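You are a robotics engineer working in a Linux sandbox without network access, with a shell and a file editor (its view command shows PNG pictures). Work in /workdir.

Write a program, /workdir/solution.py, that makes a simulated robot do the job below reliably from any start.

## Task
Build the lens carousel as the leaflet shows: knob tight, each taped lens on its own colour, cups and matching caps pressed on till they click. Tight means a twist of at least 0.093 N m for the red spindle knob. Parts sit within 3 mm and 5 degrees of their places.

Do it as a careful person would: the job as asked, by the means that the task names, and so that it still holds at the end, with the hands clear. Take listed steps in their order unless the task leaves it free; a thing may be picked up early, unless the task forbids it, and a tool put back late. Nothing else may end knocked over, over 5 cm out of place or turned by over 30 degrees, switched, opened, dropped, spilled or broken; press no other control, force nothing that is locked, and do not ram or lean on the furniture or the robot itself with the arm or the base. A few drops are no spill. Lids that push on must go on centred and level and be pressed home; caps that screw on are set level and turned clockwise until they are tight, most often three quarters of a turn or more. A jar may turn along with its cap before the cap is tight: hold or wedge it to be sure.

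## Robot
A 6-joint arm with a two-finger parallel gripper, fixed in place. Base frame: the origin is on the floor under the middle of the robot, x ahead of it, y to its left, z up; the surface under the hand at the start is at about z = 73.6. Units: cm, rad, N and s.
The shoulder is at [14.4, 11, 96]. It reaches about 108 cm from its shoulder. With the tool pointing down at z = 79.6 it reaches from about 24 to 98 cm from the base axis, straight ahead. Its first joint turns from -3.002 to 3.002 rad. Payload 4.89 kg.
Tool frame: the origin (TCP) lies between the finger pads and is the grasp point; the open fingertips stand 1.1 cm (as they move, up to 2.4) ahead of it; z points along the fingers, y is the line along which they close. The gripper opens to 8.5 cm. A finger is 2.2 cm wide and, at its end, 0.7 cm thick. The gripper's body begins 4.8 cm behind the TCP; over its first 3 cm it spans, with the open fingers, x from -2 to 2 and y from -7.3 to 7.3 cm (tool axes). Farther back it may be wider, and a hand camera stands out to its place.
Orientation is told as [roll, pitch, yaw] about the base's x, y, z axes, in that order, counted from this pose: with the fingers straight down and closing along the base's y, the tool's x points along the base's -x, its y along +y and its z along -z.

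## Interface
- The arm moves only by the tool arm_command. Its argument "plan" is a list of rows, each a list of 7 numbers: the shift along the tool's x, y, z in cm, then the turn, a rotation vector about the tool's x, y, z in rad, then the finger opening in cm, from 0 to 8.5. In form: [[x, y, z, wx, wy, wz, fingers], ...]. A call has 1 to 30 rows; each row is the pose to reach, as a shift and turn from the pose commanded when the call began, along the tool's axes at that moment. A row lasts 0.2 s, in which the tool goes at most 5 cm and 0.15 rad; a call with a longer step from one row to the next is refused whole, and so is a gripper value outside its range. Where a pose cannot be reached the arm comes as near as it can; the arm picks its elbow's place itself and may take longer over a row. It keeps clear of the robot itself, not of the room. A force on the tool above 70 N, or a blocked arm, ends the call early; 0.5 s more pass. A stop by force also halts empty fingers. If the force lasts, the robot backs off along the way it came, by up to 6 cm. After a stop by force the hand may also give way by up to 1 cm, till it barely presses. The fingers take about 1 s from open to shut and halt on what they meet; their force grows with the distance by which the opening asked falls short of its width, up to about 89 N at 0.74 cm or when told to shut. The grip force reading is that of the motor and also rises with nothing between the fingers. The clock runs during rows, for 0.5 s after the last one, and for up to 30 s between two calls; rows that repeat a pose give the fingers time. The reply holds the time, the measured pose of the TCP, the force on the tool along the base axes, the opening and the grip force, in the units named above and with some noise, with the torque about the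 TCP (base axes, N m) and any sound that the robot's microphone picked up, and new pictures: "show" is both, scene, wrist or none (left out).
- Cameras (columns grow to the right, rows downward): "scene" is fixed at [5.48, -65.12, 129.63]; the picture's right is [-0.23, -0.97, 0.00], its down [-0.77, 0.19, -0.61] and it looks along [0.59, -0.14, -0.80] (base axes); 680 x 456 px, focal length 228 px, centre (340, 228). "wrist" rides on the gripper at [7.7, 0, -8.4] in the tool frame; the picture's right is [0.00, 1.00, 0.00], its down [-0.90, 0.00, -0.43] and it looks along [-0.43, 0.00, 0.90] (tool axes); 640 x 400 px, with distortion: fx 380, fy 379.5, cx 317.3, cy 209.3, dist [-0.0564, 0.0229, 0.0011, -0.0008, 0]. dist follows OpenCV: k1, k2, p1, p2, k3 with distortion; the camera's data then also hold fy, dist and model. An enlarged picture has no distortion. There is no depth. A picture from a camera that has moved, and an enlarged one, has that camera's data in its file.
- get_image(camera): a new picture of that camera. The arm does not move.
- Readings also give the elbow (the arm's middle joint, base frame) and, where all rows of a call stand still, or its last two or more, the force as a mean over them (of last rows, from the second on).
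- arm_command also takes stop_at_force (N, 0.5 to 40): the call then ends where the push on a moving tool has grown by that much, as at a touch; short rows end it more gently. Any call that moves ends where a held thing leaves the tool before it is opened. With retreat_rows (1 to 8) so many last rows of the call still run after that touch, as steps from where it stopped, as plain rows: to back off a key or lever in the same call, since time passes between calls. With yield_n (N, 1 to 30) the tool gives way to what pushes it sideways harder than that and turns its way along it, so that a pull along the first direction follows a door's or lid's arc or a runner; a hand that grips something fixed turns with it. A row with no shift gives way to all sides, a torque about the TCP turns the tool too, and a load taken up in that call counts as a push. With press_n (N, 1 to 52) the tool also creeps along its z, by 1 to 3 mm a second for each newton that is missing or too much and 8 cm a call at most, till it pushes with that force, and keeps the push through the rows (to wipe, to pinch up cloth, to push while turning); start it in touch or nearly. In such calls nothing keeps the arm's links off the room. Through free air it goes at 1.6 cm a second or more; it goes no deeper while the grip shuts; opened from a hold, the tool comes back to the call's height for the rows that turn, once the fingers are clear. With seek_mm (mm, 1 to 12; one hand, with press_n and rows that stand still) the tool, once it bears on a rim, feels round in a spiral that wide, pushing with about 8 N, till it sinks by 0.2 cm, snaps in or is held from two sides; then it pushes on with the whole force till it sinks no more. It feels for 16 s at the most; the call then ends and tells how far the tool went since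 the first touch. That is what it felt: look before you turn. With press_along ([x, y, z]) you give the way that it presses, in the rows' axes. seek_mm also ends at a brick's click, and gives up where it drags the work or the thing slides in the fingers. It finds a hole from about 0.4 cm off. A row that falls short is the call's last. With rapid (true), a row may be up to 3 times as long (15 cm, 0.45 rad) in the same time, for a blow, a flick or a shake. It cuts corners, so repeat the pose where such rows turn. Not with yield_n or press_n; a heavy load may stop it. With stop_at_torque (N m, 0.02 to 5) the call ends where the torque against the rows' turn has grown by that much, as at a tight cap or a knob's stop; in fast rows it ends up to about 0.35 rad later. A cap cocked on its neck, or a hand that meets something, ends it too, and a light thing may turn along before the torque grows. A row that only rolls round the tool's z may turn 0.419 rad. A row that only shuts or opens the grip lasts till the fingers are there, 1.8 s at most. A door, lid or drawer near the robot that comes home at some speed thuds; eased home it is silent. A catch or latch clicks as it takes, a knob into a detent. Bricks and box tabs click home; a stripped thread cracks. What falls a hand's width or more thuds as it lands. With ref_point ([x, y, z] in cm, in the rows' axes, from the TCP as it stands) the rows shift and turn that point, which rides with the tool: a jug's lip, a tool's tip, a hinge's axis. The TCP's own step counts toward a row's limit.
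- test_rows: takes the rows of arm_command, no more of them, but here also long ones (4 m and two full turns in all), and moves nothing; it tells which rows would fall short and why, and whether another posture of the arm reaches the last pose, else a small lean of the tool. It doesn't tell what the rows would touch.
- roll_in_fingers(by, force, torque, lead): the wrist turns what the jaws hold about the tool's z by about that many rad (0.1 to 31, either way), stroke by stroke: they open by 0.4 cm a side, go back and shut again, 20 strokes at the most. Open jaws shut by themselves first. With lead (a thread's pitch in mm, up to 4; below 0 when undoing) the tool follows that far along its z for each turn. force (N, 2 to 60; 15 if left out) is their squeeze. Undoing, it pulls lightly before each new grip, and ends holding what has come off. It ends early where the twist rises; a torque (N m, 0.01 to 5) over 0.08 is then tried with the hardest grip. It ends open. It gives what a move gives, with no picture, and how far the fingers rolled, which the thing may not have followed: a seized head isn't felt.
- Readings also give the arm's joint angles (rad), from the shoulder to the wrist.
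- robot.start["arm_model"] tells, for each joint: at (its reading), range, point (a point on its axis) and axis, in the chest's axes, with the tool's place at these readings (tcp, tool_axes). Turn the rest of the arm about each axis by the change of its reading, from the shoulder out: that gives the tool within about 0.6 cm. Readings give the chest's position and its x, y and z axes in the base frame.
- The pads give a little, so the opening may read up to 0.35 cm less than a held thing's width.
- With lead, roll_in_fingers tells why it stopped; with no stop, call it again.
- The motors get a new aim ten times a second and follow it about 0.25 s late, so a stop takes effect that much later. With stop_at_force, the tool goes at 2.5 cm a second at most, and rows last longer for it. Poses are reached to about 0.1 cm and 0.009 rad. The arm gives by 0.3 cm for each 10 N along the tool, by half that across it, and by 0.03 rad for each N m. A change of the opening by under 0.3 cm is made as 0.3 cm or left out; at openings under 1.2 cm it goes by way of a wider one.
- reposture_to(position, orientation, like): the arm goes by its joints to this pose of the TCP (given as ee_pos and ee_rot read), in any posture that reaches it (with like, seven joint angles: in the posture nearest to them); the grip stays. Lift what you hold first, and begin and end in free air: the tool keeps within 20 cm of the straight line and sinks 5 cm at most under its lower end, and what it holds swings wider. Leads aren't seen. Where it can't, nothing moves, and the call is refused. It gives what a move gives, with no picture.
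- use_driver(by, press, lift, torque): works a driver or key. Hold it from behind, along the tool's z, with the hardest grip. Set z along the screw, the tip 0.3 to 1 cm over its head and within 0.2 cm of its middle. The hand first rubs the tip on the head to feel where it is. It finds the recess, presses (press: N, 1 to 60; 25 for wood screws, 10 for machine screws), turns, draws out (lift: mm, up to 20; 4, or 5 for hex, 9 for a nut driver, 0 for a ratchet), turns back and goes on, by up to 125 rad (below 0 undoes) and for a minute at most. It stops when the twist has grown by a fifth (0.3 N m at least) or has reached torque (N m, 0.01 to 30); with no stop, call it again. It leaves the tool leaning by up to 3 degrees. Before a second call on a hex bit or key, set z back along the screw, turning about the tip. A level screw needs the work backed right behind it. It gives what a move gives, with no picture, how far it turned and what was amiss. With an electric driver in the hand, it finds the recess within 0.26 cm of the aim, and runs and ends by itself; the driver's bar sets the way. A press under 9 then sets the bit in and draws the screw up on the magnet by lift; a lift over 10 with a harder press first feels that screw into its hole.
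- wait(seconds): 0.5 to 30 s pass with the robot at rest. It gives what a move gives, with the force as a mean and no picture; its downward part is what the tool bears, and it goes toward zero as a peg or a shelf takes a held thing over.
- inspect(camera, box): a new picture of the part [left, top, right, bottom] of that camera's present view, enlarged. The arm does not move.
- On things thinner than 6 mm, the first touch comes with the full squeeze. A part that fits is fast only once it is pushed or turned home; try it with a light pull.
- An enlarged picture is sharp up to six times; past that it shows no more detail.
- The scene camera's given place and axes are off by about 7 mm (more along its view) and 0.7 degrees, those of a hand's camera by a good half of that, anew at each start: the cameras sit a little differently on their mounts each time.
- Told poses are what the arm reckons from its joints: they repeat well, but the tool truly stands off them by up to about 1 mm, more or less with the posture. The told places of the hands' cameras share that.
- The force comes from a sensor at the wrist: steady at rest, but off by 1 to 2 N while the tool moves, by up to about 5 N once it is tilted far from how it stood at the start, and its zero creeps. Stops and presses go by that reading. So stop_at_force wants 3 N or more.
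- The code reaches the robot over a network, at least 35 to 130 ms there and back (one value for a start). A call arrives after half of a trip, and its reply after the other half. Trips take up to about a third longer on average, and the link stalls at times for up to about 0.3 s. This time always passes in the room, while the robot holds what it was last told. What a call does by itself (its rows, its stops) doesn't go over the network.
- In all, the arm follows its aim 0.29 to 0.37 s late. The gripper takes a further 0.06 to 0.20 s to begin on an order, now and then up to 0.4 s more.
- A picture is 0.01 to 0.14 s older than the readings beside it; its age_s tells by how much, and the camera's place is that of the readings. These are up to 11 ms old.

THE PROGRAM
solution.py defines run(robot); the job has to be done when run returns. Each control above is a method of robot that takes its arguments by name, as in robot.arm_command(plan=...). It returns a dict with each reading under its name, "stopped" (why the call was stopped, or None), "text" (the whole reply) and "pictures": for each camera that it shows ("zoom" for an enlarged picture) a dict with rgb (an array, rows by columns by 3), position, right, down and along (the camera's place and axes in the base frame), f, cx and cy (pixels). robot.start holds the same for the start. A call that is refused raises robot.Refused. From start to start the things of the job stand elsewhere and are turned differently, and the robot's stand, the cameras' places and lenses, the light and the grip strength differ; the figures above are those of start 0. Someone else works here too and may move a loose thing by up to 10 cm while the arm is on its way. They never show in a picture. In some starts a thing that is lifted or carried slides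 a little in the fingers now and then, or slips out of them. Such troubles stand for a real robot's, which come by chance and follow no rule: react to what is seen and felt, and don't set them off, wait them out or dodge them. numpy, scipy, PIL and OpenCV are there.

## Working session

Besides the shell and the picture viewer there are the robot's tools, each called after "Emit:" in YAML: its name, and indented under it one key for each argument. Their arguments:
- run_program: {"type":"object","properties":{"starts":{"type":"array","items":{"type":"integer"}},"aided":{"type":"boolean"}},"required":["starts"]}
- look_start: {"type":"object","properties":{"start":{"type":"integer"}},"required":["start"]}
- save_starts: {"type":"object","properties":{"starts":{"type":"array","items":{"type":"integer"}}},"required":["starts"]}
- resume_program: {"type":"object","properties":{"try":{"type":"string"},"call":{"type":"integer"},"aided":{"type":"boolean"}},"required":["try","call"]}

Start 0 reads:
clock: 0.0
ee_pos: [53.74, -19.7, 103.74]
ee_rot: [0.0, 0.0, 0.0]
contact_force: [0.0, 0.0, 0.0]
moment: [0.0, 0.0, 0.0]
gripper_width: 8.51
finger_force: 0.0
joint angles: [-0.654, 0.049, 0.0, 1.792, 1.843, 1.571, -0.654]
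elbow: [8.11, -0.72, 138.4]
chest position: [0.01, -0.01, 95.98]
chest axes: [[1.0, 0.0003, 0.0], [-0.0003, 1.0, 0.0], [0.0, 0.0, 1.0]]
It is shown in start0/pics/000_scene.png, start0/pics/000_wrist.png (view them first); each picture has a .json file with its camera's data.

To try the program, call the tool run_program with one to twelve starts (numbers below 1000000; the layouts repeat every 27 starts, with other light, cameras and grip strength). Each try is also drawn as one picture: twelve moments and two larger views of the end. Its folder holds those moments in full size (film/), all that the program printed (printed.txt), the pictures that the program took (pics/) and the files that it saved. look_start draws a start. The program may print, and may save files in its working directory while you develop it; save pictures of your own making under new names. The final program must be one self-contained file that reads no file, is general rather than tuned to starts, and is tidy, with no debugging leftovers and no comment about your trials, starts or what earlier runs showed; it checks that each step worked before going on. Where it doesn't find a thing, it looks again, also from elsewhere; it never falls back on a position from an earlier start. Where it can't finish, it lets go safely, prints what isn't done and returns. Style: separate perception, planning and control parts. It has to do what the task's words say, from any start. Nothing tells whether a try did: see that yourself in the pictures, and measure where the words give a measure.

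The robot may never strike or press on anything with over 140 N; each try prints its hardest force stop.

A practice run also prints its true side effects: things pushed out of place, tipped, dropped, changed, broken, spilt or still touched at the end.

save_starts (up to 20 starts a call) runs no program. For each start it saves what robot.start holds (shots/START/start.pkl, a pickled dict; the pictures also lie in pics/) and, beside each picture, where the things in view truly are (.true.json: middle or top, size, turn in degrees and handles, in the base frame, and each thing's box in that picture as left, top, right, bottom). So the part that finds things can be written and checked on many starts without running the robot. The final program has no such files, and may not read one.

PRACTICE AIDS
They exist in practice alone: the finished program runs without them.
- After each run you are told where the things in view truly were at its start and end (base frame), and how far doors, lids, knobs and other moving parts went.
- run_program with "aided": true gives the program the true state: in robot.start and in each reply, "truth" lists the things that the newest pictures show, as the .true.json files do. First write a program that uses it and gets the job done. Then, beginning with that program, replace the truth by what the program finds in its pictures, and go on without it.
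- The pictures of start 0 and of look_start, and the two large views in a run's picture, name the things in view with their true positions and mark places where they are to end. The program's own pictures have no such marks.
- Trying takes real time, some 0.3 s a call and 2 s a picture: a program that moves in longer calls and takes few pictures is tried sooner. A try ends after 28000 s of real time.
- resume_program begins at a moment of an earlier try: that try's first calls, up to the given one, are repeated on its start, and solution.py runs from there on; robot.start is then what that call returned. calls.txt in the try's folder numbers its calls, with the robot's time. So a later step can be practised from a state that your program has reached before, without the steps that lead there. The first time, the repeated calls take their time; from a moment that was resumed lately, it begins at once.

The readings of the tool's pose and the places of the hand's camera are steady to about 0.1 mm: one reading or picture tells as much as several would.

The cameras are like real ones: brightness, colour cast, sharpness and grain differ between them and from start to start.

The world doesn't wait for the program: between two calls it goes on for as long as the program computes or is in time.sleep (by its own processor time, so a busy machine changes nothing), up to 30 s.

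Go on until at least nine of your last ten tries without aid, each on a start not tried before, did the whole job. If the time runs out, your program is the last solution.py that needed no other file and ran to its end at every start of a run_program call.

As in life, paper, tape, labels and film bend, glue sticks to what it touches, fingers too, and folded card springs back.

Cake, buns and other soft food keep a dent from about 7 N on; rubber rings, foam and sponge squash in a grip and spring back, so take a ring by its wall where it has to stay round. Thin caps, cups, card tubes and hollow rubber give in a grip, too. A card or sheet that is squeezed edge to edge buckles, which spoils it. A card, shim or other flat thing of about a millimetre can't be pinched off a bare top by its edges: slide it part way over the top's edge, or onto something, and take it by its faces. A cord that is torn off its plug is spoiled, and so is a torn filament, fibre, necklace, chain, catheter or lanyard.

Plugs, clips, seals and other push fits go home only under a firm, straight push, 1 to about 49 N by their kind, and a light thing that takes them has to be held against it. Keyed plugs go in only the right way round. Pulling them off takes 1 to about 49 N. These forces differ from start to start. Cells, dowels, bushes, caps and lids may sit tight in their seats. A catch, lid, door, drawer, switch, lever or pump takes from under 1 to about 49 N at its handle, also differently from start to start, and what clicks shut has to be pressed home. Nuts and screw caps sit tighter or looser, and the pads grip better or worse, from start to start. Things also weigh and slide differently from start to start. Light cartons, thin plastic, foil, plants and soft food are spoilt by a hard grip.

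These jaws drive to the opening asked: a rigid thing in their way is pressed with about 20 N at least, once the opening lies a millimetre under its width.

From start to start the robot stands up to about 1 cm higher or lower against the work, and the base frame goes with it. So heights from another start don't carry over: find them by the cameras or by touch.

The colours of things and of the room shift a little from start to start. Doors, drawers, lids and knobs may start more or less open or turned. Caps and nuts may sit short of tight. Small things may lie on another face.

```bash
cd /workdir; ls -laR . | head -50; cat start0/pics/*.json; nproc; free -g; python3 -c "import cv2, scipy, numpy; print(cv2.__version__, scipy.__version__, numpy.__version__)"; python3 --version
```

```text
.:
total 16
drwxr-xr-x  4 agent agent 4096 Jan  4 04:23 .
drwxr-xr-x 22 root  root  4096 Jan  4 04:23 ..
drwxr-xr-x  2 agent agent 4096 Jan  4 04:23 pics
drwxr-xr-x  3 agent agent 4096 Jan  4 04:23 start0

./pics:
total 8
drwxr-xr-x 2 agent agent 4096 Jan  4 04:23 .
drwxr-xr-x 4 agent agent 4096 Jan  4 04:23 ..

./start0:
total 12
drwxr-xr-x 3 agent agent 4096 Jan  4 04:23 .
drwxr-xr-x 4 agent agent 4096 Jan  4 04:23 ..
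drwxr-xr-x 2 agent agent 4096 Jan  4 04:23 pics

./start0/pics:
total 832
drwxr-xr-x 2 agent agent   4096 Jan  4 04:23 .
drwxr-xr-x 3 agent agent   4096 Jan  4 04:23 ..
-rw-r--r-- 1 agent agent    197 Jan  1  1970 000_scene.json
-rw-r--r-- 1 agent agent 480122 Jan  1  1970 000_scene.png
-rw-r--r-- 1 agent agent    274 Jan  1  1970 000_wrist.json
-rw-r--r-- 1 agent agent 349482 Jan  1  1970 000_wrist.png
{"position": [5.48, -65.12, 129.63], "right": [-0.2335, -0.9724, 0.0], "down": [-0.7735, 0.1857, -0.6059], "along": [0.5892, -0.1415, -0.7955], "f": 227.9, "cx": 340.0, "cy": 228.0, "age_s": 0.044}{"position": [46.11, -19.83, 112.11], "right": [0.0005, 1.0, -0.0023], "down": [0.9018, 0.0004, 0.4322], "along": [0.4322, -0.0023, -0.9018], "f": 380.0, "cx": 317.3, "cy": 209.3, "fy": 379.5, "dist": [-0.0564, 0.0229, 0.0011, -0.0008, 0], "model": "radial", "age_s": 0.016}2
               total        used        free      shared  buff/cache   available
Mem:               3           0           3           0           0           3
Swap:              0           0           0
4.12.0 1.16.1 2.3.5
Python 3.13.15
```

View /workdir/start0/pics/000_scene.png

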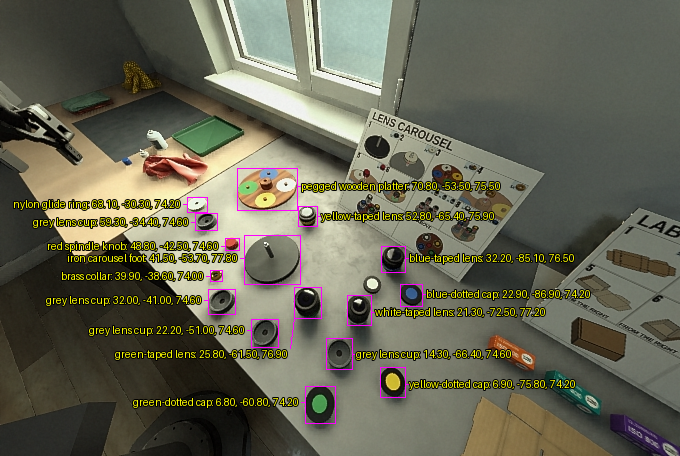

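View /workdir/start0/pics/000_wrist.png

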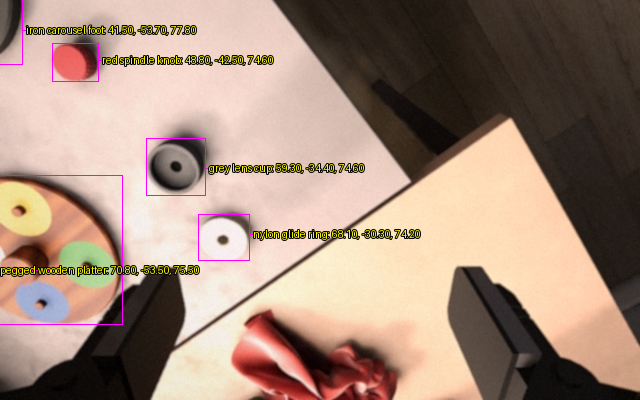

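```bash
cd /workdir; cat > solution.py <<'E'
import numpy as np
from PIL import Image
def run(robot):
    print({k:(v if k!='pictures' else None) for k,v in robot.start.items()})
    for i,b in enumerate([[335,100,555,290],[350,105,460,190],[440,130,550,215],[335,160,445,245],[410,190,520,285],[180,160,440,430]]):
        r=robot.inspect(camera='scene',box=b)
        p=r['pictures']['zoom']
        print(p['rgb'].shape,{k:v for k,v in p.items() if k!='rgb'})
    print(r['text'])
E
```

```text
(no output)
```

Emit:
run_program:
  starts: [0]
  aided: true

```text
start 0: the program ran to its end; ended at 1 s after 6 calls; force stops 0; side effects: none; picture: runs/001_start0/film.png
truly, at the start (base frame, cm): iron carousel foot middle [41.5, -53.7, 77.8], turned -132.0 degrees; nylon glide ring middle [68.1, -30.3, 74.2], turned -127.0 degrees; pegged wooden platter middle [70.8, -53.5, 75.5], turned 128.0 degrees; brass collar middle [39.9, -38.6, 74.0], turned 173.0 degrees; blue-taped lens middle [32.2, -85.1, 76.5], turned 33.0 degrees; green-taped lens middle [25.8, -61.5, 76.9], turned -153.0 degrees; yellow-taped lens middle [52.8, -65.4, 75.9], turned -29.0 degrees; white-taped lens middle [21.3, -72.5, 77.2], turned 143.0 degrees; red spindle knob middle [48.8, -42.5, 74.6], turned 33.0 degrees; grey lens cup middle [59.3, -34.4, 74.6], turned 156.0 degrees; blue-dotted cap middle [22.9, -86.9, 74.2], turned 175.0 degrees; grey lens cup middle [32.0, -41.0, 74.6], turned 149.0 degrees; green-dotted cap middle [6.8, -60.8, 74.2], turned 35.0 degrees; grey lens cup middle [22.2, -51.0, 74.6], turned 72.0 degrees; yellow-dotted cap middle [6.9, -75.8, 74.2], turned -125.0 degrees; grey lens cup middle [14.3, -66.4, 74.6], turned -48.0 degrees
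truly, at the end (base frame, cm): iron carousel foot middle [41.5, -53.7, 77.8], turned -132.0 degrees; nylon glide ring middle [68.1, -30.3, 74.2], turned -127.0 degrees; pegged wooden platter middle [70.8, -53.5, 75.5], turned 128.0 degrees; brass collar middle [39.9, -38.6, 74.0], turned 173.0 degrees; blue-taped lens middle [32.2, -85.1, 76.5], turned 33.0 degrees; green-taped lens middle [25.8, -61.5, 76.9], turned -153.0 degrees; yellow-taped lens middle [52.8, -65.4, 75.9], turned -29.0 degrees; white-taped lens middle [21.3, -72.5, 77.2], turned 143.0 degrees; red spindle knob middle [48.8, -42.5, 74.6], turned 33.0 degrees; grey lens cup middle [59.3, -34.4, 74.6], turned 156.0 degrees; blue-dotted cap middle [22.9, -86.9, 74.2], turned 175.0 degrees; grey lens cup middle [32.0, -41.0, 74.6], turned 149.0 degrees; green-dotted cap middle [6.8, -60.8, 74.2], turned 35.0 degrees; grey lens cup middle [22.2, -51.0, 74.6], turned 72.0 degrees; yellow-dotted cap middle [6.9, -75.8, 74.2], turned -125.0 degrees; grey lens cup middle [14.3, -66.4, 74.6], turned -48.0 degrees
4.9, 1.2], 'yaw': -125.0, 'tilt': 0, 'foot_top_z': [73.6, 74.7]}, {'name': 'grey lens cup', 'centre': [14.3, -66.4, 74.6], 'size': [5.5, 5.5, 2.1], 'yaw': -48.0, 'tilt': 0, 'foot_top_z': [73.6, 75.7]}], 'pictures': None, 'arm_model': {'at': [-0.65397, 0.04939, 0.0, 1.79315, 1.84324, 1.57115, -0.6545], 'range': [[-2.96706, 2.96706], [-1.65806, 1.95477], [0.0, 0.0], [0.03491, 2.86234], [-1.15192, 4.76475], [-2.96706, 2.96706], [-3.05433, 3.05433]], 'point': [[6.0, 0.0, 0.0], [14.4, 10.95, 0.0], [14.4, 10.95, 0.0], [8.09, -0.72, 42.45], [38.06, -23.69, 31.92], [45.79, -13.61, 31.92], [53.73, -19.7, 21.93]], 'axis': [[0.0, 0.0, 1.0], [0.6083, 0.7937, 0.0], [0.0, 0.0, 0.0], [0.6083, 0.7937, 0.0], [-0.6083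, -0.7937, 0.0], [-0.7937, 0.6083, -0.0007], [0.0003, -0.0008, -1.0]], 'slides': [False, False, False, False, False, False, False], 'tcp': [53.73, -19.71, 7.73], 'tool_axes': [[-1.0, -0.0005, -0.0003], [-0.0005, 1.0, -0.0008], [0.0003, -0.0008, -1.0]]}}
(456, 680, 3) {'position': array([  5.48, -65.12, 129.63]), 'right': array([-0.2335, -0.9724,  0.    ]), 'down': array([-0.7735,  0.1857, -0.6059]), 'along': array([ 0.5892, -0.1415, -0.7955]), 'f': 546.9, 'cx': 88.0, 'cy': 307.2, 'age_s': 0.034}
(456, 680, 3) {'position': array([  5.48, -65.12, 129.63]), 'right': array([-0.2335, -0.9724,  0.    ]), 'down': array([-0.7735,  0.1857, -0.6059]), 'along': array([ 0.5892, -0.1415, -0.7955]), 'f': 1222.5, 'cx': -8.7, 'cy': 659.9, 'age_s': 0.041}
(456, 680, 3) {'position': array([  5.48, -65.12, 129.63]), 'right': array([-0.2335, -0.9724,  0.    ]), 'down': array([-0.7735,  0.1857, -0.6059]), 'along': array([ 0.5892, -0.1415, -0.7955]), 'f': 1222.5, 'cx': -491.5, 'cy': 525.7, 'age_s': 0.038}
(456, 680, 3) {'position': array([  5.48, -65.12, 129.63]), 'right': array([-0.2335, -0.9724,  0.    ]), 'down': array([-0.7735,  0.1857, -0.6059]), 'along': array([ 0.5892, -0.1415, -0.7955]), 'f': 1222.5, 'cx': 71.8, 'cy': 364.8, 'age_s': 0.035}
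(456, 680, 3) {'position': array([  5.48, -65.12, 129.63]), 'right': array([-0.2335, -0.9724,  0.    ]), 'down': array([-0.7735,  0.1857, -0.6059]), 'along': array([ 0.5892, -0.1415, -0.7955]), 'f': 1093.8, 'cx': -260.0, 'cy': 182.4, 'age_s': 0.032}
(456, 680, 3) {'position': array([  5.48, -65.12, 129.63]), 'right': array([-0.2335, -0.9724,  0.    ]), 'down': array([-0.7735,  0.1857, -0.6059]), 'along': array([ 0.5892, -0.1415, -0.7955]), 'f': 384.9, 'cx': 390.7, 'cy': 114.8, 'age_s': 0.038}
1.69 times; it has an f, cx and cy of its own
```

Emit:
save_starts:
  starts: [0,1,2,3,4,5,6,7,8,9,10,11,12,13,14,15,16,17,18,19]

```text
shots/0: start.pkl, pics/000_scene.true.json, pics/000_wrist.true.json
shots/1: start.pkl, pics/000_scene.true.json, pics/000_wrist.true.json
shots/2: start.pkl, pics/000_scene.true.json, pics/000_wrist.true.json
shots/3: start.pkl, pics/000_scene.true.json, pics/000_wrist.true.json
shots/4: start.pkl, pics/000_scene.true.json, pics/000_wrist.true.json
shots/5: start.pkl, pics/000_scene.true.json, pics/000_wrist.true.json
shots/6: start.pkl, pics/000_scene.true.json, pics/000_wrist.true.json
shots/7: start.pkl, pics/000_scene.true.json, pics/000_wrist.true.json
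shots/8: start.pkl, pics/000_scene.true.json, pics/000_wrist.true.json
shots/9: start.pkl, pics/000_scene.true.json, pics/000_wrist.true.json
shots/10: start.pkl, pics/000_scene.true.json, pics/000_wrist.true.json
shots/11: start.pkl, pics/000_scene.true.json, pics/000_wrist.true.json
shots/12: start.pkl, pics/000_scene.true.json, pics/000_wrist.true.json
shots/13: start.pkl, pics/000_scene.true.json, pics/000_wrist.true.json
shots/14: start.pkl, pics/000_scene.true.json, pics/000_wrist.true.json
shots/15: start.pkl, pics/000_scene.true.json, pics/000_wrist.true.json
shots/16: start.pkl, pics/000_scene.true.json, pics/000_wrist.true.json
shots/17: start.pkl, pics/000_scene.true.json, pics/000_wrist.true.json
shots/18: start.pkl, pics/000_scene.true.json, pics/000_wrist.true.json
shots/19: start.pkl, pics/000_scene.true.json, pics/000_wrist.true.json
```

```bash
cd /workdir; ls -R runs/001_start0; cat runs/001_start0/printed.txt; cat runs/001_start0/calls.txt; cat shots/0/pics/000_scene.true.json; cat shots/0/pics/000_wrist.true.json
```

```text
runs/001_start0:
calls.txt
film
film.png
pics
printed.txt
solution.py

runs/001_start0/film:
00_0s.png
01_0s.png
02_0s.png
03_0s.png
04_0s.png
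05_0s.png
06_1s.png
07_1s.png
08_1s.png
09_1s.png
10_1s.png
11_1s.png

runs/001_start0/pics:
000_scene.json
000_scene.png
000_wrist.json
000_wrist.png
001_zoom.json
001_zoom.png
002_zoom.json
002_zoom.png
003_zoom.json
003_zoom.png
004_zoom.json
004_zoom.png
005_zoom.json
005_zoom.png
006_zoom.json
006_zoom.png
{'stopped': None, 'text': 'clock: 0.0\nee_pos: [53.74, -19.7, 103.74]\nee_rot: [0.0, 0.0, 0.0]\ncontact_force: [0.0, 0.0, 0.0]\nmoment: [0.0, 0.0, 0.0]\ngripper_width: 8.51\nfinger_force: 0.0\njoint angles: [-0.654, 0.049, 0.0, 1.792, 1.843, 1.571, -0.654]\nelbow: [8.11, -0.72, 138.4]\nchest position: [0.01, -0.01, 95.98]\nchest axes: [[1.0, 0.0003, 0.0], [-0.0003, 1.0, 0.0], [0.0, 0.0, 1.0]]', 'clock': 0.0, 'ee_pos': [53.74, -19.7, 103.74], 'ee_rot': [0.0, 0.0, 0.0], 'contact_force': [0.0, 0.0, 0.0], 'moment': [0.0, 0.0, 0.0], 'gripper_width': 8.51, 'finger_force': 0.0, 'joint angles': [-0.654, 0.049, 0.0, 1.792, 1.843, 1.571, -0.654], 'elbow': [8.11, -0.72, 138.4], 'chest position': [0.01, -0.01, 95.98], 'chest axes': [[1.0, 0.0003, 0.0], [-0.0003, 1.0, 0.0], [0.0, 0.0, 1.0]], 'truth': [{'name': 'iron carousel foot', 'centre': [41.5, -53.7, 77.8], 'size': [15.0, 15.0, 8.4], 'yaw': -132.0, 'tilt': 0, 'foot_top_z': [73.6, 82.0]}, {'name': 'nylon glide ring', 'centre': [68.1, -30.3, 74.2], 'size': [5.6, 5.6, 1.2], 'yaw': -127.0, 'tilt': 0, 'foot_top_z': [73.6, 74.8]}, {'name': 'pegged wooden platter', 'centre': [70.8, -53.5, 75.5], 'size': [20.4, 20.4, 3.8], 'yaw': 128.0, 'tilt': 0, 'foot_top_z': [73.6, 77.4]}, {'name': 'brass collar', 'centre': [39.9, -38.6, 74.0], 'size': [2.8, 2.8, 0.8], 'yaw': 173.0, 'tilt': 0, 'foot_top_z': [73.6, 74.4]}, {'name': 'blue-taped lens', 'centre': [32.2, -85.1, 76.5], 'size': [5.5, 5.5, 5.8], 'yaw': 33.0, 'tilt': 0, 'foot_top_z': [73.6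, 79.4]}, {'name': 'green-taped lens', 'centre': [25.8, -61.5, 76.9], 'size': [5.7, 5.7, 6.6], 'yaw': -153.0, 'tilt': 0, 'foot_top_z': [73.6, 80.2]}, {'name': 'yellow-taped lens', 'centre': [52.8, -65.4, 75.9], 'size': [5.3, 5.3, 4.7], 'yaw': -29.0, 'tilt': 0, 'foot_top_z': [73.6, 78.3]}, {'name': 'white-taped lens', 'centre': [21.3, -72.5, 77.2], 'size': [5.1, 5.1, 7.3], 'yaw': 143.0, 'tilt': 0, 'foot_top_z': [73.6, 80.9]}, {'name': 'red spindle knob', 'centre': [48.8, -42.5, 74.6], 'size': [3.2, 3.2, 2.0], 'yaw': 33.0, 'tilt': 0, 'foot_top_z': [73.6, 75.6]}, {'name': 'grey lens cup', 'centre': [59.3, -34.4, 74.6], 'size': [5.5, 5.5, 2.1], 'yaw': 156.0, 'tilt': 0, 'foot_top_z': [73.6, 75.7]}, {'name': 'blue-dotted cap', 'centre': [22.9, -86.9, 74.2], 'size': [5.3, 5.3, 1.2], 'yaw': 175.0, 'tilt': 0, 'foot_top_z': [73.6, 74.7]}, {'name': 'grey lens cup', 'centre': [32.0, -41.0, 74.6], 'size': [5.5, 5.5, 2.1], 'yaw': 149.0, 'tilt': 0, 'foot_top_z': [73.6, 75.7]}, {'name': 'green-dotted cap', 'centre': [6.8, -60.8, 74.2], 'size': [5.7, 5.7, 1.2], 'yaw': 35.0, 'tilt': 0, 'foot_top_z': [73.6, 74.7]}, {'name': 'grey lens cup', 'centre': [22.2, -51.0, 74.6], 'size': [5.5, 5.5, 2.1], 'yaw': 72.0, 'tilt': 0, 'foot_top_z': [73.6, 75.7]}, {'name': 'yellow-dotted cap', 'centre': [6.9, -75.8, 74.2], 'size': [4.9, 4.9, 1.2], 'yaw': -125.0, 'tilt': 0, 'foot_top_z': [73.6, 74.7]}, {'name': 'grey lens cup', 'centre': [14.3, -66.4, 74.6], 'size': [5.5, 5.5, 2.1], 'yaw': -48.0, 'tilt': 0, 'foot_top_z': [73.6, 75.7]}], 'pictures': None, 'arm_model': {'at': [-0.65397, 0.04939, 0.0, 1.79315, 1.84324, 1.57115, -0.6545], 'range': [[-2.96706, 2.96706], [-1.65806, 1.95477], [0.0, 0.0], [0.03491, 2.86234], [-1.15192, 4.76475], [-2.96706, 2.96706], [-3.05433, 3.05433]], 'point': [[6.0, 0.0, 0.0],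 [14.4, 10.95, 0.0], [14.4, 10.95, 0.0], [8.09, -0.72, 42.45], [38.06, -23.69, 31.92], [45.79, -13.61, 31.92], [53.73, -19.7, 21.93]], 'axis': [[0.0, 0.0, 1.0], [0.6083, 0.7937, 0.0], [0.0, 0.0, 0.0], [0.6083, 0.7937, 0.0], [-0.6083, -0.7937, 0.0], [-0.7937, 0.6083, -0.0007], [0.0003, -0.0008, -1.0]], 'slides': [False, False, False, False, False, False, False], 'tcp': [53.73, -19.71, 7.73], 'tool_axes': [[-1.0, -0.0005, -0.0003], [-0.0005, 1.0, -0.0008], [0.0003, -0.0008, -1.0]]}}
(456, 680, 3) {'position': array([  5.48, -65.12, 129.63]), 'right': array([-0.2335, -0.9724,  0.    ]), 'down': array([-0.7735,  0.1857, -0.6059]), 'along': array([ 0.5892, -0.1415, -0.7955]), 'f': 546.9, 'cx': 88.0, 'cy': 307.2, 'age_s': 0.034}
(456, 680, 3) {'position': array([  5.48, -65.12, 129.63]), 'right': array([-0.2335, -0.9724,  0.    ]), 'down': array([-0.7735,  0.1857, -0.6059]), 'along': array([ 0.5892, -0.1415, -0.7955]), 'f': 1222.5, 'cx': -8.7, 'cy': 659.9, 'age_s': 0.041}
(456, 680, 3) {'position': array([  5.48, -65.12, 129.63]), 'right': array([-0.2335, -0.9724,  0.    ]), 'down': array([-0.7735,  0.1857, -0.6059]), 'along': array([ 0.5892, -0.1415, -0.7955]), 'f': 1222.5, 'cx': -491.5, 'cy': 525.7, 'age_s': 0.038}
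(456, 680, 3) {'position': array([  5.48, -65.12, 129.63]), 'right': array([-0.2335, -0.9724,  0.    ]), 'down': array([-0.7735,  0.1857, -0.6059]), 'along': array([ 0.5892, -0.1415, -0.7955]), 'f': 1222.5, 'cx': 71.8, 'cy': 364.8, 'age_s': 0.035}
(456, 680, 3) {'position': array([  5.48, -65.12, 129.63]), 'right': array([-0.2335, -0.9724,  0.    ]), 'down': array([-0.7735,  0.1857, -0.6059]), 'along': array([ 0.5892, -0.1415, -0.7955]), 'f': 1093.8, 'cx': -260.0, 'cy': 182.4, 'age_s': 0.032}
(456, 680, 3) {'position': array([  5.48, -65.12, 129.63]), 'right': array([-0.2335, -0.9724,  0.    ]), 'down': array([-0.7735,  0.1857, -0.6059]), 'along': array([ 0.5892, -0.1415, -0.7955]), 'f': 384.9, 'cx': 390.7, 'cy': 114.8, 'age_s': 0.038}
1.69 times; it has an f, cx and cy of its own
1 0.1 s inspect
2 0.2 s inspect
3 0.4 s inspect
4 0.5 s inspect
5 0.6 s inspect
6 0.8 s inspect
{"time_s": 0.0, "things": [{"name": "iron carousel foot", "centre": [41.5, -53.7, 77.8], "size": [15.0, 15.0, 8.4], "yaw": -132.0, "tilt": 0, "foot_top_z": [73.6, 82.0], "box": [244, 235, 300, 284]}, {"name": "nylon glide ring", "centre": [68.1, -30.3, 74.2], "size": [5.6, 5.6, 1.2], "yaw": -127.0, "tilt": 0, "foot_top_z": [73.6, 74.8], "box": [187, 197, 207, 212]}, {"name": "pegged wooden platter", "centre": [70.8, -53.5, 75.5], "size": [20.4, 20.4, 3.8], "yaw": 128.0, "tilt": 0, "foot_top_z": [73.6, 77.4], "box": [237, 168, 297, 210]}, {"name": "brass collar", "centre": [39.9, -38.6, 74.0], "size": [2.8, 2.8, 0.8], "yaw": 173.0, "tilt": 0, "foot_top_z": [73.6, 74.4], "box": [210, 270, 222, 281]}, {"name": "blue-taped lens", "centre": [32.2, -85.1, 76.5], "size": [5.5, 5.5, 5.8], "yaw": 33.0, "tilt": 0, "foot_top_z": [73.6, 79.4], "box": [381, 246, 405, 272]}, {"name": "green-taped lens", "centre":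 [25.8, -61.5, 76.9], "size": [5.7, 5.7, 6.6], "yaw": -153.0, "tilt": 0, "foot_top_z": [73.6, 80.2], "box": [294, 287, 321, 318]}, {"name": "yellow-taped lens", "centre": [52.8, -65.4, 75.9], "size": [5.3, 5.3, 4.7], "yaw": -29.0, "tilt": 0, "foot_top_z": [73.6, 78.3], "box": [298, 206, 317, 226]}, {"name": "white-taped lens", "centre": [21.3, -72.5, 77.2], "size": [5.1, 5.1, 7.3], "yaw": 143.0, "tilt": 0, "foot_top_z": [73.6, 80.9], "box": [347, 295, 371, 325]}, {"name": "red spindle knob", "centre": [48.8, -42.5, 74.6], "size": [3.2, 3.2, 2.0], "yaw": 33.0, "tilt": 0, "foot_top_z": [73.6, 75.6], "box": [225, 238, 239, 250]}, {"name": "grey lens cup", "centre": [59.3, -34.4, 74.6], "size": [5.5, 5.5, 2.1], "yaw": 156.0, "tilt": 0, "foot_top_z": [73.6, 75.7], "box": [195, 213, 217, 230]}, {"name": "blue-dotted cap", "centre": [22.9, -86.9, 74.2], "size": [5.3, 5.3, 1.2], "yaw": 175.0, "tilt": 0, "foot_top_z": [73.6, 74.7], "box": [400, 284, 422, 306]}, {"name": "grey lens cup", "centre": [32.0, -41.0, 74.6], "size": [5.5, 5.5, 2.1], "yaw": 149.0, "tilt": 0, "foot_top_z": [73.6, 75.7], "box": [208, 289, 235, 314]}, {"name": "green-dotted cap", "centre": [6.8, -60.8, 74.2], "size": [5.7, 5.7, 1.2], "yaw": 35.0, "tilt": 0, "foot_top_z": [73.6, 74.7], "box": [305, 386, 335, 423]}, {"name": "grey lens cup", "centre": [22.2, -51.0, 74.6], "size": [5.5, 5.5, 2.1], "yaw": 72.0, "tilt": 0, "foot_top_z": [73.6, 75.7], "box": [251, 319, 278, 347]}, {"name": "yellow-dotted cap", "centre": [6.9, -75.8, 74.2], "size": [4.9, 4.9, 1.2], "yaw": -125.0, "tilt": 0, "foot_top_z": [73.6, 74.7], "box": [380, 367, 405, 397]}, {"name": "grey lens cup", "centre": [14.3, -66.4, 74.6], "size": [5.5, 5.5, 2.1], "yaw": -48.0, "tilt": 0, "foot_top_z": [73.6, 75.7], "box": [326, 338, 352, 369]}]}{"time_s":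 0.0, "things": [{"name": "iron carousel foot", "centre": [41.5, -53.7, 77.8], "size": [15.0, 15.0, 8.4], "yaw": -132.0, "tilt": 0, "foot_top_z": [73.6, 82.0], "box": [-25, -2, 22, 64]}, {"name": "nylon glide ring", "centre": [68.1, -30.3, 74.2], "size": [5.6, 5.6, 1.2], "yaw": -127.0, "tilt": 0, "foot_top_z": [73.6, 74.8], "box": [198, 214, 249, 260]}, {"name": "pegged wooden platter", "centre": [70.8, -53.5, 75.5], "size": [20.4, 20.4, 3.8], "yaw": 128.0, "tilt": 0, "foot_top_z": [73.6, 77.4], "box": [-26, 175, 122, 324]}, {"name": "brass collar", "centre": [39.9, -38.6, 74.0], "size": [2.8, 2.8, 0.8], "yaw": 173.0, "tilt": 0, "foot_top_z": [73.6, 74.4]}, {"name": "blue-taped lens", "centre": [32.2, -85.1, 76.5], "size": [5.5, 5.5, 5.8], "yaw": 33.0, "tilt": 0, "foot_top_z": [73.6, 79.4]}, {"name": "green-taped lens", "centre": [25.8, -61.5, 76.9], "size": [5.7, 5.7, 6.6], "yaw": -153.0, "tilt": 0, "foot_top_z": [73.6, 80.2]}, {"name": "yellow-taped lens", "centre": [52.8, -65.4, 75.9], "size": [5.3, 5.3, 4.7], "yaw": -29.0, "tilt": 0, "foot_top_z": [73.6, 78.3]}, {"name": "white-taped lens", "centre": [21.3, -72.5, 77.2], "size": [5.1, 5.1, 7.3], "yaw": 143.0, "tilt": 0, "foot_top_z": [73.6, 80.9]}, {"name": "red spindle knob", "centre": [48.8, -42.5, 74.6], "size": [3.2, 3.2, 2.0], "yaw": 33.0, "tilt": 0, "foot_top_z": [73.6, 75.6], "box": [52, 43, 98, 81]}, {"name": "grey lens cup", "centre": [59.3, -34.4, 74.6], "size": [5.5, 5.5, 2.1], "yaw": 156.0, "tilt": 0, "foot_top_z": [73.6, 75.7], "box": [146, 138, 205, 195]}, {"name": "blue-dotted cap", "centre": [22.9, -86.9, 74.2], "size": [5.3, 5.3, 1.2], "yaw": 175.0, "tilt": 0, "foot_top_z": [73.6, 74.7]}, {"name": "grey lens cup", "centre": [32.0, -41.0, 74.6], "size": [5.5, 5.5, 2.1], "yaw": 149.0, "tilt": 0, "foot_top_z":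 [73.6, 75.7]}, {"name": "green-dotted cap", "centre": [6.8, -60.8, 74.2], "size": [5.7, 5.7, 1.2], "yaw": 35.0, "tilt": 0, "foot_top_z": [73.6, 74.7]}, {"name": "grey lens cup", "centre": [22.2, -51.0, 74.6], "size": [5.5, 5.5, 2.1], "yaw": 72.0, "tilt": 0, "foot_top_z": [73.6, 75.7]}, {"name": "yellow-dotted cap", "centre": [6.9, -75.8, 74.2], "size": [4.9, 4.9, 1.2], "yaw": -125.0, "tilt": 0, "foot_top_z": [73.6, 74.7]}, {"name": "grey lens cup", "centre": [14.3, -66.4, 74.6], "size": [5.5, 5.5, 2.1], "yaw": -48.0, "tilt": 0, "foot_top_z": [73.6, 75.7]}]}
```

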